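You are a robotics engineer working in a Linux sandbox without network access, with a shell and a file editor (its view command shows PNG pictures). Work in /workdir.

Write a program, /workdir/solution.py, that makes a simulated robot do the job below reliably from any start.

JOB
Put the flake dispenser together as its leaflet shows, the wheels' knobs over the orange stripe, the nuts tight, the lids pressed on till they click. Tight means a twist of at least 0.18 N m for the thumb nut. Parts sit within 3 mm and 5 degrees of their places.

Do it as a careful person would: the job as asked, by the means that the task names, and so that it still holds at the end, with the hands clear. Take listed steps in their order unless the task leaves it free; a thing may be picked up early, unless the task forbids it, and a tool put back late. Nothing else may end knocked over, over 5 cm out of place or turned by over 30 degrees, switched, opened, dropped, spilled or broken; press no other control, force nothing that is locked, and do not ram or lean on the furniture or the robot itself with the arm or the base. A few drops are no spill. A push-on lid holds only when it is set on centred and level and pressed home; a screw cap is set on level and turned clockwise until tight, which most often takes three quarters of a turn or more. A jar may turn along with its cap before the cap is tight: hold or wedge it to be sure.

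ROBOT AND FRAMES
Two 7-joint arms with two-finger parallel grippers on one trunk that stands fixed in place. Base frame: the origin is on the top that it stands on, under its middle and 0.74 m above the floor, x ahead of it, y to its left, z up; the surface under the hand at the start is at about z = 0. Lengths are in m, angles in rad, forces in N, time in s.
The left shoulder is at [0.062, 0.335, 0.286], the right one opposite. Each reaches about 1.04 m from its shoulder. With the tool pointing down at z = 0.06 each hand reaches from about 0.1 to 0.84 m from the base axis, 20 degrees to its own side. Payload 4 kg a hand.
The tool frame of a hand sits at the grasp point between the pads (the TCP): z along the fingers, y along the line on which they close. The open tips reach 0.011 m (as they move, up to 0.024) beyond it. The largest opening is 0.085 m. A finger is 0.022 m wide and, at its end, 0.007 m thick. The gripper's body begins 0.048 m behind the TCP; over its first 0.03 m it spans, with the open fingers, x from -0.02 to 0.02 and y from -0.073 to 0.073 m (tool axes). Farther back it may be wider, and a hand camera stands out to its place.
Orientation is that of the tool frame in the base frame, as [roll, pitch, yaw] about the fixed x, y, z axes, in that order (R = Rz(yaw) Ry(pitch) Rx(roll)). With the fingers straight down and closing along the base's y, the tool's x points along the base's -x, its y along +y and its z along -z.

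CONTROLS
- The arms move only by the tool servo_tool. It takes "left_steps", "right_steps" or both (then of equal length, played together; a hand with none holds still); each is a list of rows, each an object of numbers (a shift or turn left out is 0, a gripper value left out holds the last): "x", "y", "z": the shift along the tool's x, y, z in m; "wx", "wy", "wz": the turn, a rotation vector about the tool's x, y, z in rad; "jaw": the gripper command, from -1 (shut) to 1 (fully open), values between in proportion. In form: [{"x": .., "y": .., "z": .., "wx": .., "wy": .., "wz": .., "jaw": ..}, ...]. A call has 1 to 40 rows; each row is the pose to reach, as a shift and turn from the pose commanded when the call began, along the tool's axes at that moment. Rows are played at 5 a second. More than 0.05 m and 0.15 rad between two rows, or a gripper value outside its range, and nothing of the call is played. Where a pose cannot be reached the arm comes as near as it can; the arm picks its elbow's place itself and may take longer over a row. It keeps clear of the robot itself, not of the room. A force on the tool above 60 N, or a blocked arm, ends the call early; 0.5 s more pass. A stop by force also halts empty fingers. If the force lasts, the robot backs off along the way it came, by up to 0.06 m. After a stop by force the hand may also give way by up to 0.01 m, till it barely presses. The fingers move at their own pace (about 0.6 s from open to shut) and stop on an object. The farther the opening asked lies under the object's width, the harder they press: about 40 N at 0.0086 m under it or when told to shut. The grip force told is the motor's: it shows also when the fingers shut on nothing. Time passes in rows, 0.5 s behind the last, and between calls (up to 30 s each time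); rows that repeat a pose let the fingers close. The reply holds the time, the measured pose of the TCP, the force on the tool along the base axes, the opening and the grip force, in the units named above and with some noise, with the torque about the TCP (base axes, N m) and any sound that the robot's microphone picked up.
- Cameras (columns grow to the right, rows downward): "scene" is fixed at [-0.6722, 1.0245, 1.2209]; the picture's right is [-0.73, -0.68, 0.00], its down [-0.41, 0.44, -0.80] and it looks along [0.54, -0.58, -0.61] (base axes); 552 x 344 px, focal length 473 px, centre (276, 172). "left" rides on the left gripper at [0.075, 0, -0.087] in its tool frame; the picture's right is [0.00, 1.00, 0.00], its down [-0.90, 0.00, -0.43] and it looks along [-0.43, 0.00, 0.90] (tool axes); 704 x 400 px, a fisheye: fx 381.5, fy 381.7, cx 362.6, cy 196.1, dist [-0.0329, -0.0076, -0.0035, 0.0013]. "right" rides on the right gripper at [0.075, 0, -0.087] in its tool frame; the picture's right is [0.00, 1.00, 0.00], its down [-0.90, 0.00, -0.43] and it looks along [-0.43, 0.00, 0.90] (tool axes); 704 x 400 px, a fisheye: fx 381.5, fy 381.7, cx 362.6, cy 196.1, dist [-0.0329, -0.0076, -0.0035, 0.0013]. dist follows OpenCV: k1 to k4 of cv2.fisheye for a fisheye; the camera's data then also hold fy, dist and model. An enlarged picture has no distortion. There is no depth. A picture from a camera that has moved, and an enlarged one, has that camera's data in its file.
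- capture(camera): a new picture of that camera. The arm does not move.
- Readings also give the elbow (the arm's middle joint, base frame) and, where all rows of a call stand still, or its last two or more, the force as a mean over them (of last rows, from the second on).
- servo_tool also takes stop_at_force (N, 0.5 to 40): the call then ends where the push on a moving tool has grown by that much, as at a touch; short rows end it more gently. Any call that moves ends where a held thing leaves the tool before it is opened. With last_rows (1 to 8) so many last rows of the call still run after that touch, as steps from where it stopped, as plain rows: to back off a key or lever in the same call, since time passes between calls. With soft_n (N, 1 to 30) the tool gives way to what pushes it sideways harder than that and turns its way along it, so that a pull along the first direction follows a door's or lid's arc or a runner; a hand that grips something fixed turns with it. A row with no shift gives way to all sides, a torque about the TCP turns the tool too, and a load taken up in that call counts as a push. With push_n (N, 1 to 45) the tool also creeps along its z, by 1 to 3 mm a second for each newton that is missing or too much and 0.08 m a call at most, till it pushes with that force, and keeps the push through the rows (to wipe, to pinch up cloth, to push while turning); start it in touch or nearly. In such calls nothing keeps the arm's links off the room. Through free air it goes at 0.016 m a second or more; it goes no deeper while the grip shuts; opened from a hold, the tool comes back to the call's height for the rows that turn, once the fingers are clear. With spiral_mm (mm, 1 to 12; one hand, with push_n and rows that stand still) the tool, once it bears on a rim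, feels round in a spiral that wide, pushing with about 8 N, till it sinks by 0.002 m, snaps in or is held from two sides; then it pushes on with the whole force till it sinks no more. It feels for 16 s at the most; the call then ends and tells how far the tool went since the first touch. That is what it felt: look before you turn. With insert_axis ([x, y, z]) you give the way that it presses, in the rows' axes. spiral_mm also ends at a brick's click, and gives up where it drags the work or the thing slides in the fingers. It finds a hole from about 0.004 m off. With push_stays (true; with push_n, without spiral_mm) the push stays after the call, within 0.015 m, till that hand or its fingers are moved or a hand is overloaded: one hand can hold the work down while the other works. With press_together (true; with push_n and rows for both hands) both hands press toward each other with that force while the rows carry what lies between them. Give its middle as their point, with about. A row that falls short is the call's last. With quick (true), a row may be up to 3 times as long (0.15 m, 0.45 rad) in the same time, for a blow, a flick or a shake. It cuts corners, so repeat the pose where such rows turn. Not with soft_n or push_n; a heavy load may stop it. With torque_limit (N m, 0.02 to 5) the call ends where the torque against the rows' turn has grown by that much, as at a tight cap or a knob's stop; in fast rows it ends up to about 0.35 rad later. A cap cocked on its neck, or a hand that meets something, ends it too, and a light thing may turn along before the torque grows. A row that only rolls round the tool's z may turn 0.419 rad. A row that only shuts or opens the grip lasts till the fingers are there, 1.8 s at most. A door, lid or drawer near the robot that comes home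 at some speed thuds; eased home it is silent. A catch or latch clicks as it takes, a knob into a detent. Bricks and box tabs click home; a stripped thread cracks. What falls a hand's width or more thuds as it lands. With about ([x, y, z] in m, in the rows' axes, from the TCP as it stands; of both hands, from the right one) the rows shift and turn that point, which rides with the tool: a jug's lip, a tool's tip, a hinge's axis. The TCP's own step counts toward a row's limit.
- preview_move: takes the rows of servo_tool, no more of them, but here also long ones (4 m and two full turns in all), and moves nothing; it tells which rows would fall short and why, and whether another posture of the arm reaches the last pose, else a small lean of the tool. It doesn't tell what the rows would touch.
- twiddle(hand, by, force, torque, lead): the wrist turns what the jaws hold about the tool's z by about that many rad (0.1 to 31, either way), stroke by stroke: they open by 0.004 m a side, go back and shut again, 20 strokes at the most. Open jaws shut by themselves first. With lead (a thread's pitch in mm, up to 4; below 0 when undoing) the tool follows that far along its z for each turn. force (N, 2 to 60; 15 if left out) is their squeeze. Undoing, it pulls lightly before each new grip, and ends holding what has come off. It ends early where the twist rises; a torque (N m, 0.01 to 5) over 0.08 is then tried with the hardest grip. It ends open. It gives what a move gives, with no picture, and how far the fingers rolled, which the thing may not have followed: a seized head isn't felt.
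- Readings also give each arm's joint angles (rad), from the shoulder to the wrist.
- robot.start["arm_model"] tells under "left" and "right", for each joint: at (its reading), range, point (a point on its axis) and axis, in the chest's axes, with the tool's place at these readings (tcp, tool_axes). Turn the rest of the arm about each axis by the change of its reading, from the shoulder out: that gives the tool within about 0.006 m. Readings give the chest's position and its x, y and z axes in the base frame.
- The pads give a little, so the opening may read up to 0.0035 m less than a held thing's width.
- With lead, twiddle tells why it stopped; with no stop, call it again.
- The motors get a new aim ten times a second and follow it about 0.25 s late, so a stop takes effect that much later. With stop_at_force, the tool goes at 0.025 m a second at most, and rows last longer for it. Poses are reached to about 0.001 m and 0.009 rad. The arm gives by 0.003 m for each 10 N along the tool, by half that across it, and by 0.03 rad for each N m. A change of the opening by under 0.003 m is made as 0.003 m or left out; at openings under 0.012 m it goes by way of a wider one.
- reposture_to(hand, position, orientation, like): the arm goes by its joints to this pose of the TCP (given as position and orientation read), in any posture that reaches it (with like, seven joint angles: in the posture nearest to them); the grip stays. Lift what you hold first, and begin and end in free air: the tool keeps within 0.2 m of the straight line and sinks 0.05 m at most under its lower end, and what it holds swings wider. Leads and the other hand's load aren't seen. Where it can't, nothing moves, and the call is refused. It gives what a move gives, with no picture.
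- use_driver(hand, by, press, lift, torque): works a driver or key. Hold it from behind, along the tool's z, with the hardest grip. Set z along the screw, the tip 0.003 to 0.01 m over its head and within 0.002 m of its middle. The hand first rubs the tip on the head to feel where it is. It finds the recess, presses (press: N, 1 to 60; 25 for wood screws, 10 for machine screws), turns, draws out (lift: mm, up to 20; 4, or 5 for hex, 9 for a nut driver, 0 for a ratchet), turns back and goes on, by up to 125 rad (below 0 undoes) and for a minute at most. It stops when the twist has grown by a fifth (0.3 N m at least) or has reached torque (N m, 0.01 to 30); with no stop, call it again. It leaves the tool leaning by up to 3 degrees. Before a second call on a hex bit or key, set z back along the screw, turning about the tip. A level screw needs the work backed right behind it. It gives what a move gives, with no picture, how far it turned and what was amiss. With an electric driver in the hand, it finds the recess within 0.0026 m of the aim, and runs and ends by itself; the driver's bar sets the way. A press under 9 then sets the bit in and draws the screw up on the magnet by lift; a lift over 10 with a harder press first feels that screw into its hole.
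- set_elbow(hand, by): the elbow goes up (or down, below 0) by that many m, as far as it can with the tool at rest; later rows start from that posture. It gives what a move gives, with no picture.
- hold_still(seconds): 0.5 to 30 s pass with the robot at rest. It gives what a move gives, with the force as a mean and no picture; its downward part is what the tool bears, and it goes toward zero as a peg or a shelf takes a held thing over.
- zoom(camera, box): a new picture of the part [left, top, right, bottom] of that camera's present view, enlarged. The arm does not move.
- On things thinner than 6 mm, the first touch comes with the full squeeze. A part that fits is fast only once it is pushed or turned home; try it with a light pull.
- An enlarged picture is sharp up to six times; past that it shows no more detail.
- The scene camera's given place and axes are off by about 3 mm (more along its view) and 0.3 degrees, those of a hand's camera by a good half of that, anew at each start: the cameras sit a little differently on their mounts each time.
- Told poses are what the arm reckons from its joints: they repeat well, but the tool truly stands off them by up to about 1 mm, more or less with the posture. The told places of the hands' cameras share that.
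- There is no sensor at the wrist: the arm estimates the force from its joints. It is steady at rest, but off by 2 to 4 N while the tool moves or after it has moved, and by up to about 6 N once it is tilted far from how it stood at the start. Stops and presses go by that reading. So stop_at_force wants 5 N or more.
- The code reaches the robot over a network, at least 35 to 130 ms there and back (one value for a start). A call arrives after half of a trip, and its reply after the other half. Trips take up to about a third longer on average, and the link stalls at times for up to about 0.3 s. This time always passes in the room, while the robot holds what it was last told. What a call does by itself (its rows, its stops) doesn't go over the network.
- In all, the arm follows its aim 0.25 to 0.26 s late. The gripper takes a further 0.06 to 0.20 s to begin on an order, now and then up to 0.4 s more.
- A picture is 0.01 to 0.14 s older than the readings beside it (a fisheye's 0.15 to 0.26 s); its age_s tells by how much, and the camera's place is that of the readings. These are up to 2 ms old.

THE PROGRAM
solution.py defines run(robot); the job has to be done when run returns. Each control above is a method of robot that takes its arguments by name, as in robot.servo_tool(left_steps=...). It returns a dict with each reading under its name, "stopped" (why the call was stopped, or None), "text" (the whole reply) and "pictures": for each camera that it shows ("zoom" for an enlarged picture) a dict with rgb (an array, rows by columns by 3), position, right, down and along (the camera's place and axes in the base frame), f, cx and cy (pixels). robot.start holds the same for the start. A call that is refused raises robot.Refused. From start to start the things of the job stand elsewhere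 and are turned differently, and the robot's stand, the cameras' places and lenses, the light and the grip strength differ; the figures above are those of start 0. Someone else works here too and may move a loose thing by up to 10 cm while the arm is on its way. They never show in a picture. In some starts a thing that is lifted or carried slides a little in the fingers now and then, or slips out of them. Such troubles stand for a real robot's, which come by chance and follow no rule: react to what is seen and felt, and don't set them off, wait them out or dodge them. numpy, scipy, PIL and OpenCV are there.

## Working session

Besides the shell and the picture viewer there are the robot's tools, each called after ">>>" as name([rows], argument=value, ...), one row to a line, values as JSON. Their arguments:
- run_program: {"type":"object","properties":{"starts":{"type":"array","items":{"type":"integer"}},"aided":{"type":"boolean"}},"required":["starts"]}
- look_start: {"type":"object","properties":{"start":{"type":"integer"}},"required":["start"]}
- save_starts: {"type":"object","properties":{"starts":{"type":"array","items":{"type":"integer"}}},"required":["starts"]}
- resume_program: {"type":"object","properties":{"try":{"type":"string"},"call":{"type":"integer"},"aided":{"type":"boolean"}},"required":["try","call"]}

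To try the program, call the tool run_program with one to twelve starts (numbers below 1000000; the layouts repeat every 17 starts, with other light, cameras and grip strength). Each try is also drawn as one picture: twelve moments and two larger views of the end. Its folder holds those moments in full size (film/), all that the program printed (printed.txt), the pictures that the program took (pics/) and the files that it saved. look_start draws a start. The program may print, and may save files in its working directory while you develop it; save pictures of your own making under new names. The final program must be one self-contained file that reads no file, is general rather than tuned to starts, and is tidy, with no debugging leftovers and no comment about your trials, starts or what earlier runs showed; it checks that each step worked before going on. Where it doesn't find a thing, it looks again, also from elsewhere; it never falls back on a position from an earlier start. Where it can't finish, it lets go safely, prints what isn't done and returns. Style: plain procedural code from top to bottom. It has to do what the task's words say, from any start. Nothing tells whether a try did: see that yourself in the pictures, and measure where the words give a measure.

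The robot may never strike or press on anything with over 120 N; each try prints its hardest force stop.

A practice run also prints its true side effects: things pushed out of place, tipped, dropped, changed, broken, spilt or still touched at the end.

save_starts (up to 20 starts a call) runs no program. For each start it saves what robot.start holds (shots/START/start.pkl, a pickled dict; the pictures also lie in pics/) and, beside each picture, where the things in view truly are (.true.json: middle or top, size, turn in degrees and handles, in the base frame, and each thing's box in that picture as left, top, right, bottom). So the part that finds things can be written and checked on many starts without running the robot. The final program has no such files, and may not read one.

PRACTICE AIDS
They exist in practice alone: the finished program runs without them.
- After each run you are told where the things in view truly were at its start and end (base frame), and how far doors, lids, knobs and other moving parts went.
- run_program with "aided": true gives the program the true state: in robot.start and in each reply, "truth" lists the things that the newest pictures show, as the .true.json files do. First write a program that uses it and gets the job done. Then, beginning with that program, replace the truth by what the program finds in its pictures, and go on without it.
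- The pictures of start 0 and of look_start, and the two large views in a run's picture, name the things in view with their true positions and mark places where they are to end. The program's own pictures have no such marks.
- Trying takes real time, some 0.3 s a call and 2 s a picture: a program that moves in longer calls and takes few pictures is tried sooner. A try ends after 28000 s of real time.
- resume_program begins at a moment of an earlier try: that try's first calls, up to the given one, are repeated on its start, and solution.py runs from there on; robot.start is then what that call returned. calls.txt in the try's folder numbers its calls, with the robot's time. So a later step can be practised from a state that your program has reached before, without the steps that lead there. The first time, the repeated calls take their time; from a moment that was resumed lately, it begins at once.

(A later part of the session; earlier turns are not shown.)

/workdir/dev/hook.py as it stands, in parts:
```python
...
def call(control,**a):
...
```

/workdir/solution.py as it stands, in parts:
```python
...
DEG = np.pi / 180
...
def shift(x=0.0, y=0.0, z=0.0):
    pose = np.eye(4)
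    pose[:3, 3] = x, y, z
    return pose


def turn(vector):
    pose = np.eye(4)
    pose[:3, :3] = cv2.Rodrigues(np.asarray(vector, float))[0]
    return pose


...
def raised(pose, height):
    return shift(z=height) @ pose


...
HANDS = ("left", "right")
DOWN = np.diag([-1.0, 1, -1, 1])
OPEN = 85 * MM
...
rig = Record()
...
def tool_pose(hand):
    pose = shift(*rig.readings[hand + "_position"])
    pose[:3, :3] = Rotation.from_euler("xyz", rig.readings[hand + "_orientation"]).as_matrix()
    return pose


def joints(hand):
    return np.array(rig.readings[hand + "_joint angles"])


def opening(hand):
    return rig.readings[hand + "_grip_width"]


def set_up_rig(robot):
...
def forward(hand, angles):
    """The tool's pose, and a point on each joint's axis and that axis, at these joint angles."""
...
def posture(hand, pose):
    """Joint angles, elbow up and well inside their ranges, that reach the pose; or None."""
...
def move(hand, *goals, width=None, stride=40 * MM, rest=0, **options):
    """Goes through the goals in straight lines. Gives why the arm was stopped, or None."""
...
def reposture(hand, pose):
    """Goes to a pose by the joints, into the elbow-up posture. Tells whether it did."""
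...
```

```bash
cd /workdir && cat src/40_motion.py dev/hook.py dev/pre.py dev/tools.py dev/e3.py dev/cal1.py; cat tab.txt | head -40
```

```text
# ---------------------------------------------------------------- arms and cameras

HANDS = ("left", "right")
DOWN = np.diag([-1.0, 1, -1, 1])
OPEN = 85 * MM
ROW_KEYS = ("x", "y", "z", "wx", "wy", "wz")
rig = Record()


def other(hand):
    return HANDS[hand == "left"]


def call(control, **arguments):
    """Runs one control of the robot and keeps its readings."""
    reply = getattr(rig.robot, control)(**arguments)
    rig.readings.update(reply)
    return reply


def tool_pose(hand):
    pose = shift(*rig.readings[hand + "_position"])
    pose[:3, :3] = Rotation.from_euler("xyz", rig.readings[hand + "_orientation"]).as_matrix()
    return pose


def joints(hand):
    return np.array(rig.readings[hand + "_joint angles"])


def opening(hand):
    return rig.readings[hand + "_grip_width"]


def set_up_rig(robot):
    rig.robot, rig.readings, rig.arms = robot, dict(robot.start), {}
    chest = np.array(robot.start["chest position"])
    for hand in HANDS:
        told, lens = robot.start["arm_model"][hand], robot.start["pictures"][hand]
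        rig.arms[hand] = Record(
            angles=np.array(told["at"]), limits=np.array(told["range"]), axes=unit(np.array(told["axis"])),
            points=np.array(told["point"]) + chest, tool=tool_pose(hand), lens=lens,
            mount=inverse(tool_pose(hand)) @ camera_pose(lens), correction=np.eye(4),
            aim=tool_pose(hand), held=None)


def forward(hand, angles):
    """The tool's pose, and a point on each joint's axis and that axis, at these joint angles."""
    arm, moved, points, axes = rig.arms[hand], np.eye(4), [], []
    for point, axis, change in zip(arm.points, arm.axes, angles - arm.angles):
        points.append(carry(moved, point))
        axes.append(moved[:3, :3] @ axis)
        joint = turn(axis * change)
        joint[:3, 3] = point - joint[:3, :3] @ point
        moved = moved @ joint
    return moved @ arm.tool, np.array(points), np.array(axes)


def posture(hand, pose):
    """Joint angles, elbow up and well inside their ranges, that reach the pose; or None."""
    arm = rig.arms[hand]
    wrist = pose[:3, 3] - np.linalg.norm(arm.tool[:3, 3] - arm.points[5]) * pose[:3, 2] - arm.points[1]
    upper, lower = (np.linalg.norm(arm.points[joint + 2] - arm.points[joint]) for joint in (1, 3))
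    span = np.linalg.norm(wrist)
    if not 0.24 < span < 0.98 * (upper + lower):
        return None
    elbow = np.arccos((span ** 2 - upper ** 2 - lower ** 2) / (2 * upper * lower))
    shoulder = np.arccos(wrist[2] / span) - np.arcsin(lower * np.sin(elbow) / span)
    angles = np.array([np.arctan2(wrist[1], wrist[0]) * arm.axes[0, 2], shoulder, 0, elbow, 0, 1, 0])
    free = [0, 1, 3, 4, 5]
    for _ in range(25):
        reached, points, axes = forward(hand, angles)
        error = np.r_[pose[:3, 3] - reached[:3, 3], 0.3 * (pose[:3, 2] - reached[:3, 2])]
        if np.linalg.norm(error) < 0.5 * MM:
            roll = np.arctan2(pose[:3, 0] @ reached[:3, 1], pose[:3, 0] @ reached[:3, 0])
            angles[6] = roll * np.sign(axes[6] @ reached[:3, 2])
            room = np.minimum(angles - arm.limits[:, 0], arm.limits[:, 1] - angles)
            return angles if (room > [0.5, 0.2, 0, 0.06, 0.3, 0.1, 0.3]).all() and angles[5] > 0.3 else None
        slopes = np.hstack([np.cross(axes, reached[:3, 3] - points), 0.3 * np.cross(axes, reached[:3, 2])])[free]
        step = np.linalg.solve(slopes @ slopes.T + 1e-5 * np.eye(5), slopes @ error)
        angles[free] += step / max(1, np.abs(step).max() / 0.5)
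    return None


def move(hand, *goals, width=None, stride=40 * MM, rest=0, **options):
    """Goes through the goals in straight lines. Gives why the arm was stopped, or None."""
    arm = rig.arms[hand]
    path = [arm.aim]
    for goal in goals:
        start, step = path[-1], step_between(path[-1], goal)
        count = int(max(np.linalg.norm(step[:3]) / stride, np.linalg.norm(step[3:]) / 0.14)) + 1
        path += [nudged(start, step * (index + 1) / count) for index in range(count)]
    path = path[1:] + path[-1:] * rest
    jaw = {} if width is None else {"jaw": float(np.clip(2 * width / OPEN - 1, -1, 1))}
    for first in range(0, len(path), 22):
        poses = path[first:first + 22]
        rows = [dict(zip(ROW_KEYS, step_between(arm.aim, pose).tolist()), **jaw) for pose in poses]
        stopped = call("servo_tool", **{hand + "_steps": rows}, **options)["stopped"]
        distance, angle = gap(poses[-1], tool_pose(hand))
        if stopped or distance > 8 * MM or angle > 0.05:
            arm.aim = tool_pose(hand)
            return stopped or "fell short"
        arm.aim = poses[-1]
    return None


def reposture(hand, pose):
    """Goes to a pose by the joints, into the elbow-up posture. Tells whether it did."""
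    angles = posture(hand, pose)
    if angles is None:
        return False
    try:
        stopped = call("reposture_to", hand=hand, position=pose[:3, 3].tolist(), like=angles.tolist(),
                       orientation=Rotation.from_matrix(pose[:3, :3]).as_euler("xyz").tolist())["stopped"]
    except rig.robot.Refused:
        return False
    rig.arms[hand].aim = tool_pose(hand) if stopped else pose
    return not stopped


def photograph(hand, points=None):
    """An enlarged view, from a hand's camera, of some points or of the middle of its picture."""
    arm = rig.arms[hand]
    height, width = arm.lens["rgb"].shape[:2]
    centre, half = np.array([arm.lens["cx"], arm.lens["cy"]]), height / 2
    if points is not None:
        local = carry(inverse(tool_pose(hand) @ arm.mount), points)
        angles = np.arctan2(np.linalg.norm(local[:, :2], axis=1, keepdims=True), local[:, 2:])
        pixels = np.clip(centre + arm.lens["f"] * angles * unit(local[:, :2]), 0, [width, height])
        centre = (pixels.min(0) + pixels.max(0)) / 2
        half = np.clip(np.ptp(pixels, axis=0).max() / 2 + 15, 55, half)
    centre = np.clip(centre, half, [width - half, height - half])
    box = np.round(np.r_[centre - half, centre + half]).astype(int).tolist()
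    picture = call("zoom", camera=hand, box=box)["pictures"]["zoom"]
    screens = [(gripper(opening(each)), tool_pose(each)) for each in HANDS]
    return make_view(picture, arm.correction, screens)


def viewpoint(hand, eye, yaw, lean):
    """The tool pose that puts a hand's camera at eye."""
    facing = turn(Z * yaw) @ DOWN @ turn(Y * lean)
    return shift(*eye) @ facing @ shift(*-rig.arms[hand].mount[:3, 3])




# ---- dev hook
import pickle as _pk, time as _tm, traceback as _tb
np.set_printoptions(precision=2,suppress=True,linewidth=190)
_log=[]; _call=call; _run=run; _T={'call':0}
def call(control,**a):
    t=_tm.time()
    try: r=_call(control,**a)
    except Exception as e:
        print('  !! refused',control,str(e)[:200]); raise
    _T['call']+=_tm.time()-t
    e={k:v for k,v in rig.readings.items() if k not in('pictures','arm_model')}
    e['control']=control; e['args']=a; e['corr']={h:rig.arms[h].correction for h in HANDS}
    if 'zoom' in r.get('pictures',{}): e['pic']={k:v for k,v in r['pictures']['zoom'].items() if k!='rgb'}
    _log.append(e)
    extra=[l for l in r['text'].split('\n') if not l.startswith(('stops so far','hardest press','t:','left_','right_','chest','left joints','right joints')) and control!='zoom' and l!='every row is in reach']
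    if extra or r['stopped']: print('  [%d t=%s] %s:'%(len(_log),rig.readings['t'],control),' | '.join(extra)[:300])
    return r
def run(robot):
    t=_tm.time()
    try: _run(robot)
    except Exception: _tb.print_exc(file=__import__('sys').stdout); print('CRASH')
    st={k:v for k,v in robot.start.items()}
    _pk.dump((st,_log),open('log.pkl','wb'))
    print('real %.0f s, in calls %.0f s, sim %s'%(_tm.time()-t,_T['call'],rig.readings['t']))
    print('\n'*3000)
import glob as _g
for f in sorted(_g.glob('/workdir/src/*.py'))+['/workdir/dev/tools.py']: exec(compile(open(f).read(),f,'exec'))
np.set_printoptions(precision=3,suppress=True,linewidth=170)
import json,glob,pickle,sys,time
def load_view(f,corr=None):
    p=json.load(open(f[:-4]+'.json')); p['rgb']=cv2.imread(f)[:,:,::-1]
    v=make_view(p,np.eye(4) if corr is None else corr,[]); v.rgb=p['rgb']; v.name=f
    return v
def draw(view,items,crop=None,size=None,screens=()):
    im=np.ascontiguousarray(view.rgb[:,:,::-1]); sc=1; o=np.zeros(2)
    if crop is not None:
        c=project(view,np.array(crop[0])); r=crop[1]*view.focal/np.linalg.norm(view.camera[:3,3]-crop[0])
        sc=size/(2*r); o=c-r
        im=cv2.warpAffine(im,np.array([[sc,0,-o[0]*sc],[0,sc,-o[1]*sc]]),(size,size),flags=cv2.INTER_CUBIC)
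    for it in items:
        shape,pose=it[:2]
        e=outline(shape,carry(inverse(pose),view.camera[:3,3])); P=carry(pose,e.points); s=in_sight(view,P,[x for x in screens if x[1] is not pose])
        for p,c in zip((project(view,P[s])-o)*sc,e.colours[s]):
            cv2.circle(im,tuple(int(round(x*16)) for x in p),16,(255,0,255) if c>1 else (0,255,255),-1,cv2.LINE_AA,4)
        if len(it)>2:
            p=(project(view,carry(pose,shape.middle))-o)*sc
            if np.abs(p).max()<5000: cv2.putText(im,it[2],(int(p[0])-20,int(p[1])),0,0.45,(0,0,255),1,cv2.LINE_AA)
    return im
def montage(ims,cols,out,w=None):
    if w: ims=[cv2.resize(i,(w,w*i.shape[0]//i.shape[1]),interpolation=cv2.INTER_AREA) for i in ims]
    ims=list(ims)
    while len(ims)%cols: ims.append(ims[0]*0)
    cv2.imwrite(out,np.vstack([np.hstack(ims[r:r+cols]) for r in range(0,len(ims),cols)]))
def fit_dims(fn,par,groups,bevel=0.5,spacing=2,iters=4,camfree=(0.5,0.05),verbose=True):
    """groups: list of [pose, views]; each view has own small offset; returns the fitted parameters"""
    names=list(par); par=dict(par)
    obs=[]
    m=model(fn(**par),bevel,spacing)
    for gi,(pose,views) in enumerate(groups):
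        pose,sc=fit([(m,np.eye(4))],pose,views,freedom(10,5))
        for v in views:
            p,sc=fit([(m,np.eye(4))],pose,[v],freedom(2,0.4),reach=4*MM); obs.append([v,p,pose])
    for it in range(iters):
        m=model(fn(**par),bevel,spacing); reach=[3,2,1.5,1,1,1,1][it]*MM
        dS=[(np.array(fn(**{**par,n:par[n]+1}))-m.solids)[:,:6] for n in names]
        finds=[];slopes=[];N=len(names)+6*len(obs)
        for i,(v,p,p0) in enumerate(obs):
            f=find_edges(m,p,v,max(reach,1.5*MM))
            if f is None: continue
            J=np.zeros((len(f.points),N)); s=m.solids[f.owners]; u=(f.points-s[:,:3])/s[:,3:6]
            for k,d in enumerate(dS): J[:,k]=((d[f.owners,:3]+d[f.owners,3:6]*u)*f.normals).sum(1)
            J[:,len(names)+6*i:len(names)+6*i+6]=edge_slopes(f,np.eye(4)); finds.append(f); slopes.append(J)
        drift=np.concatenate([np.zeros(len(names))]+[step_between(o[2],o[1]) for o in obs])
        st=solve_edges(finds,slopes,reach*np.geomspace(0.5,0.2,8),drift,np.r_[np.ones(len(names))*2,np.tile(freedom(2,0.4),len(obs))])
        for k,n in enumerate(names): par[n]+=st[k]
        for i,o in enumerate(obs): o[1]=nudged(o[1],st[len(names)+6*i:][:6])
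    if verbose: print({k:round(float(v),2) for k,v in par.items()},[round(agreement([f]),2).item() for f in finds])
    return par,model(fn(**par),bevel,spacing),obs
def load_run(d):
    st,log=pickle.load(open(d+'/log.pkl','rb'))
    set_up_rig(Record(start=st,Refused=Exception))
    return st,log
def at_call(log,n): rig.readings=log[n-1]
def run_view(d,log,n,corr=None):
    e=log[n-1]; rig.readings=e; h=e['args']['camera']
    p=dict(e['pic']); p['rgb']=cv2.imread(sorted(glob.glob(d+'/pics/*_zoom.png'),key=lambda f:int(f.split('/')[-1].split('_')[0]))[sum('pic' in x for x in log[:n-1])])[:,:,::-1]
    v=make_view(p,e['corr'][h] if corr is None else corr[h],[(gripper(opening(k)),tool_pose(k)) for k in HANDS]); v.rgb=p['rgb']; v.hand=h; v.n=n
    return v
NAMES={'dispenser base':'base','crumb catcher':'catcher','bridge plate':'plate','pillar':'pillar','chute':'chute','paddle wheel':'wheel','hopper':'hopper','thumb nut':'nut','hopper lid':'lid','dispenser leaflet':'leaflet','hopper board':'hopper board','pillar board':'pillar board'}
def truth(s):
    seen={}
    for c in ['scene','left','right']:
        for t in json.load(open(f'/workdir/shots/{s}/pics/000_{c}.true.json'))['things']:
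            t['kind']=NAMES[t['name']]; seen[(t['name'],tuple(t['centre']))]=t
    return list(seen.values())
def run(robot):
    set_up_rig(robot)
    for h,s in zip(HANDS,(1,-1)):
        p=tool_pose(h); move(h,raised(p,0.37-p[2,3]))
    for h,s in zip(HANDS,(1,-1)):
        print(reposture(h,viewpoint(h,[0.27,s*0.52,0.46],s*90*DEG,20*DEG)))
    for h,s in zip(HANDS,(1,-1)):
        for x,y,z,yaw,lean in [(.27,.52,.46,90,20),(.27,.32,.46,90,20),(.27,.12,.46,90,20),(.2,.02,.42,30,5),(.33,.12,.36,100,5),(.45,-.02,.42,185,5),(.45,.12,.46,90,20),(.45,.32,.46,90,20),(.45,.52,.46,90,20)]:
            T=viewpoint(h,[x,s*y,z],s*yaw*DEG,lean*DEG)
            print(move(h,T,rest=1),step_between(T,tool_pose(h))*1000,joints(h),posture(h,T),rig.readings['t'])
            photograph(h)
for f in ['src/10_geom.py','src/30_vision.py','src/40_motion.py','dev/tools.py']: exec(open(f).read())
np.set_printoptions(precision=2,suppress=True,linewidth=150)
def base(t=16,rl=152,rw=57,ry=0,rz=11,rx=108,rody=0,d=8,sl=150,sw=14,sy=-45,top=113):
    return [block(WHITE,260,120,0,t),block(HOLE,rl,rw,rz,t,y=ry),block(ORANGE,sl,sw,t,t+0.2,y=sy)]+[drum(METAL,d,t,top,x=s*rx,y=rody) for s in (-1,1)]
m=model(base(),1.5,5)
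def mk(d,c):
    p=dict(d['pic']); p['f']*=1+c[6]
    v=make_view(p,nudged(np.eye(4),c[:6]),[]); v.rgb=p['rgb']; return v
ims=[]
for run in sys.argv[1:]:
  b,data=pickle.load(open(run+'/data.pkl','rb'))
  for h in HANDS:
   for ff in (1e-6,0.02):
    ds=[d for d in data if d['hand']==h and d['tag']=='cal']
    c=np.zeros(7); pose=shift(*b['centre'])@shift(z=-.057)@turn(Z*b['yaw']*DEG); p0=pose
    for reach in [12,8,5,3,2,1.5,1,1]:
        vs=[mk(d,c) for d in ds]; fs=[find_edges(m,pose,v,max(reach,1.5)*MM) for v in vs]; sl=[]
        for f,v in zip(fs,vs):
            fr=inverse(v.camera)@pose; cs=edge_slopes(f,fr); P=carry(fr,f.points)
            sl.append(np.column_stack([edge_slopes(f,np.eye(4)),-cs,(cs[:,:2]*P[:,:2]).sum(1)]))
        st=solve_edges(fs,sl,reach*MM*np.geomspace(.5,.2,8),np.r_[step_between(p0,pose),c],np.r_[freedom(20,[0.1,0.1,5]),freedom(3,0.3),ff])
        pose=nudged(pose,st[:6]); c+=st[6:]
    vs=[mk(d,c) for d in ds]
    print(run,h,len(ds),'cam',c[:3]*1000,c[3:6]/DEG,round(c[6]*100,2),'base',(pose-p0)[:3,3]*1000,round(agreement(fs),3))
    if ff>0.01:
      for v in vs:
        p,s=fit([(m,np.eye(4))],pose,[v],freedom(5,[.01,.01,1]),reach=3*MM); print('    ',(p-pose)[:3,3]*1000,round(step_between(pose,p)[5]/DEG,2),round(s,2),end='')
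      print()
b,data=pickle.load(open(sys.argv[1]+'/data.pkl','rb'))
montage([d['pic']['rgb'][:,:,::-1] for d in data if d['tag']=='fing'][:3]+[d['pic']['rgb'][:,:,::-1] for d in data if d['tag']=='grip'],3,'v/a.png',600)
== 0 L [0.539, 0.0673, 0.3121] R [0.4635, -0.4034, 0.3068] cam [-0.6722  1.0245  1.2209] 472.6 (344, 552, 3) (400, 704, 3) 381.5 fisheye chest [-0.0, -0.0001, 0.2858] [0.06, 0.33, -0.1283]
   bridge plate   [0.453, 0.298, 0.026] -93.0 0 0.022 [0.25, 0.056, 0.008]
   chute          [0.273, -0.468, 0.043] 180.0 0 0.008 [0.052, 0.052, 0.07]
   chute          [0.349, -0.25, 0.045] -89.0 0 0.01 [0.052, 0.052, 0.07]
   crumb catcher  [0.363, 0.303, 0.018] -93.0 0 0.008 [0.15, 0.055, 0.02]
   dispenser base [0.305, 0.023, 0.057] -4.0 0 0.0 [0.26, 0.12, 0.114]
   dispenser leaf [0.603, 0.016, 0.133] -94.0 0 0.0 [0.42, 0.193, 0.265]
   hopper         [0.439, -0.248, 0.058] -89.0 0 0.011 [0.059, 0.059, 0.094]
   hopper         [0.443, -0.428, 0.058] -89.0 0 0.011 [0.059, 0.059, 0.094]
   hopper lid     [0.351, -0.34, 0.025] -89.0 0 0.011 [0.06, 0.06, 0.028]
   hopper lid     [0.441, -0.338, 0.025] -89.0 0 0.011 [0.06, 0.06, 0.028]
   paddle wheel   [0.263, -0.271, 0.026] -89.0 0 0.008 [0.035, 0.082, 0.035]
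   paddle wheel   [0.265, -0.411, 0.026] -89.0 0 0.008 [0.035, 0.082, 0.035]
   pillar         [0.367, 0.476, 0.01] 6.0 90 -0.004 [0.022, 0.022, 0.07]
   pillar         [0.438, 0.127, 0.01] -177.0 90 -0.004 [0.022, 0.022, 0.07]
   thumb nut      [0.28, 0.34, 0.016] -93.0 0 0.008 [0.028, 0.028, 0.016]
   thumb nut      [0.303, 0.286, 0.016] -98.0 0 0.008 [0.028, 0.028, 0.016]
== 1 L [0.3747, -0.0335, 0.329] R [0.4436, -0.6389, 0.2442] cam [-0.1066 -0.0403  1.1242] 472.6 (344, 552, 3) (400, 704, 3) 381.5 fisheye chest [0.0001, -0.0001, 0.2857] [0.06, 0.33, -0.1283]
   bridge plate   [0.455, 0.241, 0.018] -96.0 0 0.014 [0.25, 0.056, 0.008]
   chute          [0.305, -0.505, 0.037] -98.0 0 0.002 [0.052, 0.052, 0.07]
   chute          [0.331, -0.327, 0.037] -98.0 0 0.002 [0.052, 0.052, 0.07]
   crumb catcher  [0.365, 0.251, 0.01] -96.0 0 0.0 [0.15, 0.055, 0.02]
   dispenser base [0.299, -0.096, 0.049] 77.0 0 -0.008 [0.26, 0.12, 0.114]
   dispenser leaf [0.605, -0.055, 0.124] -92.0 0 -0.008 [0.42, 0.193, 0.265]
   hopper         [0.394, -0.518, 0.05] -98.0 0 0.003 [0.059, 0.059, 0.094]
   hopper         [0.42, -0.34, 0.05] -98.0 0 0.003 [0.059, 0.059, 0.094]
   hopper lid     [0.318, -0.416, 0.017] -98.0 0 0.003 [0.06, 0.06, 0.028]
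   hopper lid     [0.407, -0.429, 0.017] -98.0 0 0.003 [0.06, 0.06, 0.028]
   paddle wheel   [0.222, -0.473, 0.017] -98.0 0 0.0 [0.035, 0.082, 0.035]
   paddle wheel   [0.242, -0.334, 0.017] -98.0 0 0.0 [0.035, 0.082, 0.035]
   pillar         [0.275, 0.133, 0.035] -155.0 0 0.0 [0.022, 0.022, 0.07]
   pillar         [0.312, 0.379, 0.035] -16.0 0 0.0 [0.022, 0.022, 0.07]
   thumb nut      [0.297, 0.264, 0.008] -46.0 0 0.0 [0.028, 0.028, 0.016]
   thumb nut      [0.393, 0.357, 0.008] 74.0 0 0.0 [0.028, 0.028, 0.016]
== 2 L [0.4398, 0.1347, 0.3379] R [0.4488, -0.3071, 0.302] cam [-0.2576 -0.8616  1.0183] 472.6 (344, 552, 3) (400, 704, 3) 381.5 fisheye chest [-0.0, -0.0, 0.2858] [0.06, 0.33, -0.1283]
   bridge plate   [0.437, 0.334, 0.022] -80.0 0 0.018 
   chute          [0.277, -0.167, 0.039] 64.0 0 0.004 
   chute          [0.348, -0.383, 0.041] -96.0 0 0.006 
   crumb catcher  [0.339, 0.219, 0.014] 103.0 0 0.004 
   dispenser base [0.335, 0.007, 0.053] -13.0 0 -0.004 [0.26, 0.12, 0.114]
```

View /workdir/start0/pics/000_scene.png

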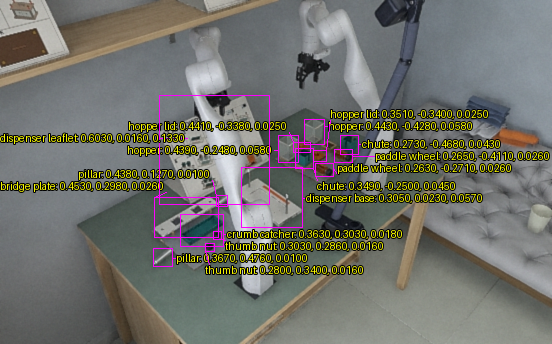

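```bash
cd /workdir && ls runs v | head -80; cat /tmp/a.py; grep -E '^==|dispenser base' tab.txt | cut -c1-80; cat shots/6/pics/000_scene.true.json | head -c 1500
```

```text
runs:
002_start1
003_start7
005_start6
006_start3
006_start6
007_start0
007_start11
007_start12
007_start15
007_start27
007_start4
007_start6
007_start8
007_start9

v:
a.png
b.png
c.png
scenes0.png
scenes1.png
exec(open('dev/pre.py').read())
s=int(sys.argv[1]); d=f'runs/007_start{s}'; st,log=load_run(d); tr=truth(s)
views=[run_view(d,log,n+1) for n,e in enumerate(log) if 'pic' in e]
t=time.time(); vol=clue_volume(views,[0.08,-0.72,-0.02],[0.70,0.72,0.15]); print('vol',time.time()-t)
for kind,K in KINDS.items():
    for up in K.ups:
        t=time.time(); c=propose(vol,kind,up,(-0.015,0.003 if kind in FURNISHINGS else 0.027),K.count+1); t1=time.time()
        print(kind,up,round(t1-t,1),end=': ')
        for sc,p in c:
            q,s2=settle(kind,p,views); ctr=carry(q,SHAPES[kind].middle)
            dd=min([np.linalg.norm(ctr-x['centre']) for x in tr if x['kind']==kind] or [-.001])
            print('%.2f %.2f d%.0f |'%(sc,s2,dd*1000),end=' ')
        print(round(time.time()-t1,1))
== 0 L [0.539, 0.0673, 0.3121] R [0.4635, -0.4034, 0.3068] cam [-0.6722  1.0245 
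   dispenser base [0.305, 0.023, 0.057] -4.0 0 0.0 [0.26, 0.12, 0.114]
== 1 L [0.3747, -0.0335, 0.329] R [0.4436, -0.6389, 0.2442] cam [-0.1066 -0.0403
   dispenser base [0.299, -0.096, 0.049] 77.0 0 -0.008 [0.26, 0.12, 0.114]
== 2 L [0.4398, 0.1347, 0.3379] R [0.4488, -0.3071, 0.302] cam [-0.2576 -0.8616 
   dispenser base [0.335, 0.007, 0.053] -13.0 0 -0.004 [0.26, 0.12, 0.114]
== 3 L [0.4471, 0.1065, 0.242] R [0.457, -0.2945, 0.2549] cam [ 0.0064 -0.0156  
   dispenser base [0.291, 0.006, 0.049] 60.0 0 -0.008 [0.26, 0.12, 0.114]
== 4 L [0.4464, 0.1086, 0.3005] R [0.4287, -0.3338, 0.2502] cam [-9.0000e-04  4.
   dispenser base [0.341, 0.015, 0.05] -35.0 0 -0.007 [0.26, 0.12, 0.114]
== 5 L [0.3761, 0.0179, 0.274] R [0.4358, -0.4509, 0.2893] cam [-0.3713 -1.1361 
   dispenser base [0.373, 0.0, 0.054] -75.0 0 -0.003 [0.26, 0.12, 0.114]
== 6 L [0.5001, 0.214, 0.2708] R [0.4912, -0.2327, 0.3125] cam [-0.6798 -1.5086 
   dispenser base [0.334, 0.055, 0.05] 26.0 0 -0.007 [0.26, 0.12, 0.114]
== 7 L [0.3758, 0.0154, 0.2652] R [0.538, -0.3809, 0.2632] cam [ 0.07   -0.9478 
   dispenser base [0.336, -0.024, 0.052] 23.0 0 -0.005 [0.26, 0.12, 0.114]
== 8 L [0.4576, 0.0439, 0.2699] R [0.4518, -0.4494, 0.2932] cam [-0.1122  0.4032
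   dispenser base [0.281, -0.021, 0.054] 178.0 0 -0.003 [0.26, 0.12, 0.114]
== 9 L [0.4548, 0.0695, 0.2801] R [0.5244, -0.4231, 0.2975] cam [0.0292 0.136  1
   dispenser base [0.296, 0.043, 0.056] -134.0 0 -0.001 [0.26, 0.12, 0.114]
== 10 L [0.5435, 0.0041, 0.3022] R [0.2021, -0.6388, 0.3429] cam [-0.1121 -0.093
   dispenser base [0.332, -0.028, 0.055] -20.0 0 -0.002 [0.26, 0.12, 0.114]
== 11 L [0.4329, 0.1549, 0.2946] R [0.353, -0.1303, 0.3424] cam [-0.5889  0.8373
   dispenser base [0.236, 0.13, 0.054] -2.0 0 -0.003 [0.26, 0.12, 0.114]
== 12 L [0.4549, 0.0658, 0.2473] R [0.4387, -0.3211, 0.3089] cam [-0.5118 -0.856
   dispenser base [0.213, 0.049, 0.048] -6.0 0 -0.009 [0.26, 0.12, 0.114]
== 13 L [0.3739, 0.0395, 0.3533] R [0.3858, -0.2499, 0.3499] cam [-0.1436 -0.986
   dispenser base [0.38, -0.004, 0.049] -91.0 0 -0.008 [0.26, 0.12, 0.114]
== 14 L [0.4582, 0.0381, 0.2501] R [0.4508, -0.4357, 0.2524] cam [ 0.059  -0.092
   dispenser base [0.278, -0.034, 0.048] -119.0 0 -0.009 [0.26, 0.12, 0.114]
== 15 L [0.3726, 0.052, 0.3396] R [0.5238, -0.4385, 0.2613] cam [-0.3198 -1.2776
   dispenser base [0.362, 0.001, 0.052] 6.0 0 -0.005 [0.26, 0.12, 0.114]
== 16 L [0.4516, 0.0825, 0.2626] R [0.5612, -0.4428, 0.2526] cam [-0.0164  0.022
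   dispenser base [0.338, 0.096, 0.051] 172.0 0 -0.006 [0.26, 0.12, 0.114]
{"time_s": 0.0, "things": [{"name": "dispenser base", "centre": [0.334, 0.055, 0.05], "size": [0.26, 0.12, 0.114], "yaw": 26.0, "tilt": 0, "foot_top_z": [-0.007, 0.107], "box": [250, 159, 284, 201]}, {"name": "crumb catcher", "centre": [0.352, 0.315, 0.011], "size": [0.15, 0.055, 0.02], "yaw": -89.0, "tilt": 0, "foot_top_z": [0.001, 0.021], "box": [239, 149, 262, 169]}, {"name": "bridge plate", "centre": [0.442, 0.316, 0.019], "size": [0.25, 0.056, 0.008], "yaw": -89.0, "tilt": 0, "foot_top_z": [0.015, 0.023], "box": [248, 140, 280, 165]}, {"name": "pillar", "centre": [0.424, 0.486, 0.028], "size": [0.022, 0.022, 0.07], "yaw": -65.0, "tilt": 0, "foot_top_z": [-0.007, 0.063], "box": [243, 132, 248, 144]}, {"name": "chute", "centre": [0.293, -0.095, 0.019], "size": [0.052, 0.052, 0.07], "yaw": 16.0, "tilt": 90, "foot_top_z": [-0.007, 0.045]}, {"name": "paddle wheel", "centre": [0.3, -0.224, 0.019], "size": [0.035, 0.082, 0.035], "yaw": -87.0, "tilt": 0, "foot_top_z": [0.001, 0.037], "box": [291, 212, 306, 225]}, {"name": "hopper", "centre": [0.501, -0.083, 0.023], "size": [0.059, 0.059, 0.094], "yaw": -1.0, "tilt": 90, "foot_top_z": [-0.007, 0.052], "box": [305, 175, 325, 196]}, {"name": "pillar", "centre": [0.296, 0.217, 0.036], "size": [0.022, 0.022, 0.07], "yaw": -51.0, "tilt": 0, "foot_top_z": [0.001, 0.071], "box": [248, 161, 253, 174]}, {"name": "chute", "centre": [0.353, -0.499, 0.019], "size": [0.052, 0.052, 0.07], "yaw": -100.0, "tilt": 90, "foot_top_z": [-0.007, 0.045
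```

```bash
cd /workdir && for s in 3 7 10; do grep -A17 "^== $s " tab.txt | cut -c1-75 | grep -v '^== [^'$s']' ; done; python3 -c "
import pickle
st=pickle.load(open('shots/3/start.pkl','rb'))
print(st.keys()); print(st['arm_model']['left'])"
```

```text
== 3 L [0.4471, 0.1065, 0.242] R [0.457, -0.2945, 0.2549] cam [ 0.0064 -0.0
   bridge plate   [0.486, 0.288, 0.018] -93.0 0 0.014 
   chute          [0.345, -0.425, 0.037] -93.0 0 0.002 
   chute          [0.356, -0.245, 0.037] -93.0 0 0.002 
   crumb catcher  [0.387, 0.254, 0.01] 107.0 0 0.0 
   dispenser base [0.291, 0.006, 0.049] 60.0 0 -0.008 [0.26, 0.12, 0.114]
   hopper         [0.435, -0.43, 0.05] -93.0 0 0.003 
   hopper         [0.446, -0.251, 0.05] -93.0 0 0.003 
   hopper board   [0.351, -0.335, 0.006] -93.0 0 -0.008 
   hopper lid     [0.351, -0.335, 0.017] -93.0 0 0.003 
   hopper lid     [0.44, -0.34, 0.017] -93.0 0 0.003 
   paddle wheel   [0.267, -0.34, 0.018] -156.0 0 0.0 
   paddle wheel   [0.268, -0.26, 0.018] -93.0 0 0.0 
   pillar         [0.306, 0.203, 0.035] -93.0 0 0.0 
   pillar         [0.359, 0.378, 0.035] -170.0 0 0.0 
   thumb nut      [0.313, 0.331, 0.008] -93.0 0 0.0 
   thumb nut      [0.431, 0.399, 0.008] -62.0 0 0.0 
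== 7 L [0.3758, 0.0154, 0.2652] R [0.538, -0.3809, 0.2632] cam [ 0.07   -0.
   bridge plate   [0.361, 0.337, 0.021] -77.0 0 0.017 
   chute          [0.382, -0.245, 0.04] -84.0 0 0.005 
   chute          [0.401, -0.424, 0.04] -84.0 0 0.005 
   crumb catcher  [0.273, 0.316, 0.013] -77.0 0 0.003 
   dispenser base [0.336, -0.024, 0.052] 23.0 0 -0.005 [0.26, 0.12, 0.114]
   dispenser leaf [0.6, 0.031, 0.127] -84.0 0 -0.005 
   hopper         [0.471, -0.236, 0.053] -84.0 0 0.006 
   hopper         [0.49, -0.414, 0.053] -84.0 0 0.006 
   hopper lid     [0.391, -0.335, 0.02] -84.0 0 0.006 
   hopper lid     [0.481, -0.325, 0.02] -84.0 0 0.006 
   paddle wheel   [0.297, -0.274, 0.02] -84.0 0 0.003 
   paddle wheel   [0.312, -0.414, 0.02] -84.0 0 0.003 
   pillar         [0.237, 0.428, 0.038] -116.0 0 0.003 
   pillar         [0.252, 0.195, 0.038] 12.0 0 0.003 
   thumb nut      [0.205, 0.282, 0.011] 29.0 0 0.003 
   thumb nut      [0.31, 0.207, 0.011] -137.0 0 0.003 
== 10 L [0.5435, 0.0041, 0.3022] R [0.2021, -0.6388, 0.3429] cam [-0.1121 -
   bridge plate   [0.417, 0.289, 0.024] -84.0 0 0.02 
   chute          [0.294, -0.477, 0.043] -94.0 0 0.008 
   chute          [0.307, -0.298, 0.043] -94.0 0 0.008 
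   crumb catcher  [0.328, 0.28, 0.016] -84.0 0 0.006 
   dispenser base [0.332, -0.028, 0.055] -20.0 0 -0.002 [0.26, 0.12, 0.114]
   dispenser leaf [0.589, -0.144, 0.13] -100.0 0 -0.002 
   hopper         [0.383, -0.484, 0.056] -94.0 0 0.009 
   hopper         [0.397, -0.304, 0.056] -94.0 0 0.009 
   hopper lid     [0.3, -0.388, 0.023] -94.0 0 0.009 
   hopper lid     [0.39, -0.394, 0.023] -94.0 0 0.009 
   paddle wheel   [0.216, -0.394, 0.023] 41.0 0 0.006 
   paddle wheel   [0.219, -0.311, 0.023] -94.0 0 0.006 
   pillar         [0.307, 0.386, 0.041] -17.0 0 0.006 
   pillar         [0.499, 0.157, 0.033] -87.0 0 -0.002 
   thumb nut      [0.322, 0.143, 0.011] -141.0 51 -0.01 
   thumb nut      [0.375, 0.159, 0.014] 94.0 0 0.006 
== 11 L [0.4329, 0.1549, 0.2946] R [0.353, -0.1303, 0.3424] cam [-0.5889  0
dict_keys(['stopped', 'text', 't', 'left_position', 'left_orientation', 'left_force', 'left_torque', 'left_grip_width', 'left_grasp_force', 'left_joint angles', 'left_elbow', 'right_position', 'right_orientation', 'right_force', 'right_torque', 'right_grip_width', 'right_grasp_force', 'right_joint angles', 'right_elbow', 'chest position', 'chest axes', 'pictures', 'arm_model'])
{'at': [0.14504, 0.44646, -0.55641, 1.57568, 0.24784, 1.19119, 2.39215], 'range': [[-3.05433, 3.05433], [-2.19911, 2.19911], [-3.05433, 3.05433], [0.03491, 2.53073], [-3.05433, 3.05433], [-2.04204, 2.04204], [-3.05433, 3.05433]], 'point': [[0.06, 0.33, -0.1283], [0.0608, 0.3353, 0.0], [0.1516, 0.3285, 0.1898], [0.2377, 0.3105, 0.381], [0.3755, 0.1736, 0.3052], [0.4474, 0.1064, 0.2659], [0.4472, 0.1064, 0.0984]], 'axis': [[0.0, 0.0, -1.0], [0.1445, 0.9895, 0.0], [0.4272, -0.0624, 0.902], [0.594, 0.7714, -0.228], [0.6796, -0.6329, -0.371], [0.6815, 0.7318, -0.0002], [-0.0005, 0.0002, -1.0]], 'slides':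 [False, False, False, False, False, False, False], 'tcp': [0.4471, 0.1064, -0.0436], 'tool_axes': [[-1.0, 0.0004, 0.0005], [0.0004, 1.0, 0.0002], [-0.0005, 0.0002, -1.0]]}
```

```bash
cd /workdir && cat > dev/e4.py <<'EOF'
def P(x,y,z,yaw): return shift(x,y,z)@turn(Z*yaw*DEG)
def st(h,tag): print(tag,np.array(rig.readings[h+'_position'])*1000,'F',np.array(rig.readings[h+'_force']),'T',np.array(rig.readings[h+'_torque']),'w',round(opening(h)*1000,1),'t',rig.readings['t'])
def hi(T,z=0.29): return raised(T,z-T[2,3])
def go(h,T):
    a=rig.arms[h].aim; qa,qb=posture(h,hi(a)),posture(h,hi(T))
    if qa is None or qb is None: return move(h,hi(a),hi(T))
    return move(h,hi(a),*[hi(forward(h,qa+(qb-qa)*s)[0]) for s in (.25,.5,.75)],hi(T))
def xfer(h,src,dst,w,gz,gy=0,yaws=(0,180),syms=(0,180),depth=0.02,release=True,extra=0.02):
    best=None
    for a in yaws:
        G=shift(0,gy,gz)@turn(Z*a*DEG)@DOWN
        for s in syms:
            qa,qb=posture(h,src@G),posture(h,dst@turn(Z*s*DEG)@G)
            if qa is not None and qb is not None:
                c=max(abs(qa[6]),abs(qb[6]))
                if best is None or c<best[0]: best=(c,src@G,dst@turn(Z*s*DEG)@G)
    if best is None: print('no way'); return
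    _,A,B=best
    go(h,A); move(h,A,width=min(w+extra,OPEN)); move(h,A,width=0,rest=2); st(h,' grip')
    go(h,B); move(h,raised(B,depth+0.006)); st(h,' above')
    s=move(h,raised(B,-0.003),stop_at_force=8); st(h,' in %s want %s'%(s,B[:3,3]*1000))
    if release:
        move(h,rig.arms[h].aim,width=min(w+0.012,OPEN),rest=1); move(h,hi(rig.arms[h].aim))
    return B
def run(robot):
    set_up_rig(robot)
    for h,s in zip(HANDS,(1,-1)):
        p=tool_pose(h); move(h,shift(-0.06,0,0.02)@p)
    for h,s in zip(HANDS,(1,-1)):
        print(reposture(h,P(.3,s*.5,.28,s*90)@DOWN))
    B=P(.291,.006,-.008,60)
    L,R=HANDS
    print('catcher'); xfer(L,P(.387,.254,.010,107),B@shift(z=.023),.055,0.012,depth=0.008)
    print('pillar'); xfer(L,P(.306,.203,.035,0),B@shift(.108,0,.053),.022,0.025,syms=range(0,360,30),depth=0.096)
    print('pillar'); xfer(L,P(.359,.378,.035,0),B@shift(-.108,0,.053),.022,0.025,syms=range(0,360,30),depth=0.096)
    print('plate'); xfer(L,P(.486,.288,.018,-93),B@shift(z=.092),.056,0.010,depth=0.027)
    for x,src in ((.108,P(.431,.399,.008,0)),(-.108,P(.313,.331,.008,0))):
        print('nut'); T=xfer(L,src,B@shift(x,0,.104),.028,0.019,syms=range(0,360,30),depth=0.019,release=False)
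        if T is None: continue
        for k in range(2):
            call('twiddle',hand=L,by=12,force=20,torque=0.3,lead=1.5); st(L,'twiddled'); print(joints(L))
        rig.arms[L].aim=tool_pose(L); move(L,hi(rig.arms[L].aim))
    go(L,P(.3,.5,.28,90)@DOWN)
    for x,src in ((.045,P(.345,-.425,.037,-93)),(-.045,P(.356,-.245,.037,-93))):
        print('chute'); xfer(R,src,B@shift(x,0,.113),.052,0.025,depth=0.019)
    go(R,P(.3,-.55,.28,-90)@DOWN)
    print('wheel'); xfer(L,P(.268,-.26,.018,-93),B@shift(.045,0,.118),.031,0.012,gy=-.035,yaws=(90,270),syms=(0,),depth=0.05)
    go(L,P(.3,.5,.28,90)@DOWN)
    for x,src in ((.045,P(.435,-.43,.05,-93)),(-.045,P(.446,-.251,.05,-93))):
        print('hopper'); xfer(R,src,B@shift(x,0,.186),.058,0.037,depth=0.01)
    for x,src in ((.045,P(.351,-.335,.017,-93)),(-.045,P(.44,-.34,.017,-93))):
        print('lid'); T=xfer(R,src,B@shift(x,0,.239),.022,0.025,depth=0.01,release=False)
        if T is None: continue
        for n in (10,20,30,45):
            move(R,rig.arms[R].aim,rest=5,push_n=n); st(R,' push %d'%n); rig.arms[R].aim=tool_pose(R)
        move(R,rig.arms[R].aim,width=0.04,rest=1); move(R,hi(rig.arms[R].aim,.3))
    go(R,P(.3,-.55,.28,-90)@DOWN)
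EOF
cat src/*.py dev/e4.py dev/hook.py > solution.py
```

```text
(no output)
```

>>> run_program(starts=[3])

```text
start 3: the program ran to its end; ended at 356 s after 106 calls; force stops 1, the hardest at 60 N; side effects: none; picture: runs/008_start3/film.png
truly, at the start (base frame, m): dispenser base middle [0.291, 0.006, 0.049], turned 60.0 degrees; crumb catcher middle [0.387, 0.254, 0.01], turned 107.0 degrees; bridge plate middle [0.486, 0.288, 0.018], turned -93.0 degrees; pillar middle [0.359, 0.378, 0.035], turned -170.0 degrees; chute middle [0.356, -0.245, 0.037], turned -93.0 degrees; paddle wheel middle [0.268, -0.26, 0.018], turned -93.0 degrees; hopper middle [0.446, -0.251, 0.05], turned -93.0 degrees; pillar middle [0.306, 0.203, 0.035], turned -93.0 degrees; chute middle [0.345, -0.425, 0.037], turned -93.0 degrees; paddle wheel middle [0.267, -0.34, 0.018], turned -156.0 degrees; hopper middle [0.435, -0.43, 0.05], turned -93.0 degrees; thumb nut middle [0.313, 0.331, 0.008], turned -93.0 degrees; hopper lid middle [0.351, -0.335, 0.017], turned -93.0 degrees; thumb nut middle [0.431, 0.399, 0.008], turned -62.0 degrees; hopper lid middle [0.44, -0.34, 0.017], turned -93.0 degrees; hopper board middle [0.351, -0.335, 0.006], turned -93.0 degrees
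truly, at the end (base frame, m): dispenser base middle [0.291, 0.006, 0.049], turned 60.0 degrees; crumb catcher middle [0.292, 0.007, 0.017], turned 60.0 degrees; bridge plate middle [0.291, 0.007, 0.084], turned -120.0 degrees; pillar middle [0.237, -0.087, 0.045], turned 145.0 degrees; chute middle [0.269, -0.033, 0.105], turned -120.0 degrees; paddle wheel middle [0.32, 0.041, 0.11], turned 60.0 degrees; hopper middle [0.269, -0.033, 0.178], turned -120.0 degrees; pillar middle [0.345, 0.1, 0.045], turned -154.0 degrees; chute middle [0.313, 0.046, 0.105], turned 60.0 degrees; paddle wheel middle [0.267, -0.34, 0.018], turned -156.0 degrees; hopper middle [0.313, 0.046, 0.178], turned 60.0 degrees; thumb nut middle [0.313, 0.331, 0.008], turned -93.0 degrees; hopper lid middle [0.35, -0.335, 0.017], turned -93.0 degrees; thumb nut middle [0.345, 0.1, 0.099], turned -29.0 degrees; hopper lid middle [0.272, -0.027, 0.237], turned -120.0 degrees; hopper board middle [0.35, -0.335, 0.006], turned -93.0 degrees
```

```bash
cd /workdir && grep -v '^$' runs/008_start3/printed.txt | cut -c1-330
```

```text
True
True
catcher
 grip [387.6 253.9  22.2] F [ 0.7 -1.4 -2.7] T [ 0.22  0.29 -0.09] w 54.7 t 17.4
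 above [290.8   5.8  40.5] F [ 0.4 -4.  -1.7] T [0.58 0.11 0.  ] w 54.7 t 23.1
  [10 t=24.5] servo_tool: stopped in row 1 (left hand): the force on the tool changed by as much as was asked; the commanded pose now lies on the row's line, as far along as the tool got
 in stopped in row 1 (left hand): the force on the tool changed by as much as was asked; the commanded pose now lies on the row's line, as far along as the tool got want [291.   6.  27.] [291.6   5.9  32.4] F [ 0.8 -1.2 -0.2] T [0.24 0.07 0.02] w 54.7 t 24.5
pillar
 grip [304.9 203.5  60.2] F [-0.7 -1.4  0. ] T [ 0.12 -0.05  0.1 ] w 22.0 t 35.4
 above [344.7  99.3 172.2] F [-1.1 -2.1 -2.8] T [ 0.39 -0.06 -0.06] w 22.0 t 40.2
  [18 t=45.3] servo_tool: stopped in row 3 (left hand): the force on the tool changed by as much as was asked; the commanded pose now lies on the row's line, as far along as the tool got
 in stopped in row 3 (left hand): the force on the tool changed by as much as was asked; the commanded pose now lies on the row's line, as far along as the tool got want [345.    99.53  70.  ] [345.2  99.3  70. ] F [-0.5 -1.9  2.6] T [ 0.35 -0.06  0.01] w 22.0 t 45.3
pillar
 grip [357.3 378.3  59.5] F [ 1.2 -3.1 -1.9] T [0.4  0.32 0.03] w 21.6 t 54.4
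 above [236.5 -87.4 172.2] F [ 0.6 -1.4 -0.4] T [0.19 0.06 0.  ] w 21.6 t 60.5
 in None want [237.   -87.53  70.  ] [236.7 -87.8  69.6] F [-0.8  0.4  5.1] T [ 0.07 -0.03  0.04] w 20.3 t 65.3
plate
 grip [484.8 289.1  27.9] F [ 0.7 -1.9  0.1] T [0.38 0.14 0.02] w 56.0 t 77.5
 above [290.3   6.2 127.4] F [ 0.  -1.6 -0.7] T [ 0.21  0.14 -0.08] w 56.0 t 83.5
 in None want [291.   6.  94.] [290.8   6.5  93.8] F [ 0.2 -2.6  3.7] T [ 0.62 -0.12  0.08] w 56.0 t 85.6
nut
 grip [429.3 399.5  25.9] F [ 2.6 -1.9  0.5] T [0.27 0.49 0.02] w 28.1 t 98.0
 above [343.8  99.7 139.1] F [ 0.3 -2.1 -0.5] T [ 0.34  0.09 -0.09] w 28.1 t 103.6
  [42 t=105.5] servo_tool: stopped in row 1 (left hand): the force on the tool changed by as much as was asked; the commanded pose now lies on the row's line, as far along as the tool got
 in stopped in row 1 (left hand): the force on the tool changed by as much as was asked; the commanded pose now lies on the row's line, as far along as the tool got want [345.    99.53 115.  ] [344.2  99.7 121.2] F [ 1.7 -3.5  0.6] T [ 0.6   0.45 -0.02] w 28.1 t 105.5
  [43 t=153.8] twiddle: fingers rolled: 12.008 | strokes: 5
twiddled [346.1  99.1 118.9] F [ 0.  -0.2 -0.8] T [ 0.09  0.12 -0.02] w 41.6 t 153.8
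[ 0.01  0.63 -0.97  2.02  0.69  0.87  1.73]
  [44 t=211.7] twiddle: fingers rolled: 12.008 | strokes: 6
twiddled [344.6  99.1 116.7] F [ 0.9 -0.7 -1.4] T [ 0.21  0.42 -0.01] w 41.6 t 211.7
[ 0.12  0.56 -0.78  2.01  0.54  0.81  1.32]
nut
no way
chute
  [49 t=225.0] servo_tool: stopped in row 6 (right hand): the force on the tool passed its limit at 60 N (the readings are from after the stop); the commanded pose is now the measured one
 grip [ 346.4 -425.4   71.2] F [-4.3  2.1 20.5] T [-0.08 -0.94 -0.06] w 52.7 t 226.8
 above [313.8  44.  155.2] F [ 0.6  2.2 -2.6] T [-0.11  0.43  0.01] w 52.0 t 234.4
  [53 t=236.0] servo_tool: stopped in row 1 (right hand): the force on the tool changed by as much as was asked; the commanded pose now lies on the row's line, as far along as the tool got
 in stopped in row 1 (right hand): the force on the tool changed by as much as was asked; the commanded pose now lies on the row's line, as far along as the tool got want [313.5   44.97 130.  ] [314.3  44.7 139.2] F [-1.9  2.1  0.8] T [0.04 0.08 0.03] w 52.0 t 236.0
chute
 grip [ 356.3 -245.7   65.3] F [-0.9 -1.9 11. ] T [ 0.14 -0.24  0.07] w 52.0 t 245.7
 above [267.4 -33.9 154.6] F [ 1.9  1.8 -2.2] T [-0.26  0.36 -0.13] w 52.0 t 250.8
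  [61 t=252.6] servo_tool: stopped in row 1 (right hand): the force on the tool changed by as much as was asked; the commanded pose now lies on the row's line, as far along as the tool got
 in stopped in row 1 (right hand): the force on the tool changed by as much as was asked; the commanded pose now lies on the row's line, as far along as the tool got want [268.5  -32.97 130.  ] [268.5 -33.  133. ] F [ 1.3  1.5 -1.9] T [-0.34  0.18 -0.12] w 52.0 t 252.6
wheel
 grip [ 231.5 -257.8   31.5] F [0.4 1.2 2. ] T [ 0.27  0.11 -0.04] w 31.7 t 271.4
 above [342.3  27.9 178.1] F [ 0.6 -2.2  0. ] T [0.33 0.06 0.05] w 31.7 t 279.4
  [72 t=281.0] servo_tool: stopped in row 1 (left hand): the force on the tool changed by as much as was asked; the commanded pose now lies on the row's line, as far along as the tool got
 in stopped in row 1 (left hand): the force on the tool changed by as much as was asked; the commanded pose now lies on the row's line, as far along as the tool got want [343.81  27.47 122.  ] [343.1  27.  169. ] F [ 1.8 -4.2 -1.4] T [0.68 0.18 0.05] w 31.7 t 281.0
hopper
 grip [ 434.8 -430.5   88.6] F [ 0.7 -0.7 -1.1] T [-0.07  0.08 -0.01] w 59.2 t 297.8
 above [313.9  45.4 229.9] F [-0.3  1.1 -0.9] T [-0.12 -0.15 -0.01] w 59.2 t 305.4
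  [83 t=307.1] servo_tool: stopped in row 1 (right hand): the force on the tool changed by as much as was asked; the commanded pose now lies on the row's line, as far along as the tool got
 in stopped in row 1 (right hand): the force on the tool changed by as much as was asked; the commanded pose now lies on the row's line, as far along as the tool got want [313.5   44.97 215.  ] [313.4  45.3 216.3] F [ 1.   0.3 -0.6] T [-0.02  0.14 -0.02] w 59.2 t 307.1
hopper
 grip [ 447.  -251.9   88.2] F [ 0.7  0.9 -1.8] T [-0.25  0.22 -0.01] w 59.2 t 317.6
 above [269.4 -33.2 231.3] F [ 0.1  1.2 -0.8] T [-0.22 -0.11  0.13] w 59.2 t 322.1
  [91 t=323.5] servo_tool: stopped in row 1 (right hand): the force on the tool changed by as much as was asked; the commanded pose now lies on the row's line, as far along as the tool got
 in stopped in row 1 (right hand): the force on the tool changed by as much as was asked; the commanded pose now lies on the row's line, as far along as the tool got want [268.5  -32.97 215.  ] [269.4 -32.3 224.5] F [0.1 0.6 1.4] T [-0.15 -0.19  0.02] w 59.2 t 323.5
lid
no way
lid
 grip [ 438.6 -342.4   40.8] F [0.8 0.8 0.2] T [-0.14  0.11 -0.07] w 22.0 t 334.6
 above [268.8 -33.6 272. ] F [-0.4  0.2  2.1] T [0.12 0.02 0.01] w 22.0 t 339.9
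  [99 t=341.2] servo_tool: stopped in row 1 (right hand): the force on the tool changed by as much as was asked; the commanded pose now lies on the row's line, as far along as the tool got
 in stopped in row 1 (right hand): the force on the tool changed by as much as was asked; the commanded pose now lies on the row's line, as far along as the tool got want [268.5  -32.97 256.  ] [268.7 -34.5 268.1] F [-0.8 -0.9 -2.4] T [ 0.02 -0.17  0.05] w 22.0 t 341.2
 push 10 [269.2 -33.1 268.1] F [-0.5 -3.  11.7] T [ 0.32 -0.16  0.07] w 22.0 t 343.1
 push 20 [269.6 -32.4 268.1] F [ 0.9 -3.1 20. ] T [0.35 0.12 0.07] w 22.0 t 345.0
 push 30 [269.8 -31.3 268. ] F [ 1.5 -3.3 29.3] T [ 0.61  0.01 -0.07] w 22.0 t 346.8
 push 45 [270.9 -28.1 267.4] F [ 1.  -2.4 44.8] T [ 0.46 -0.21 -0.01] w 22.0 t 348.7
real 350 s, in calls 350 s, sim 356.1
```

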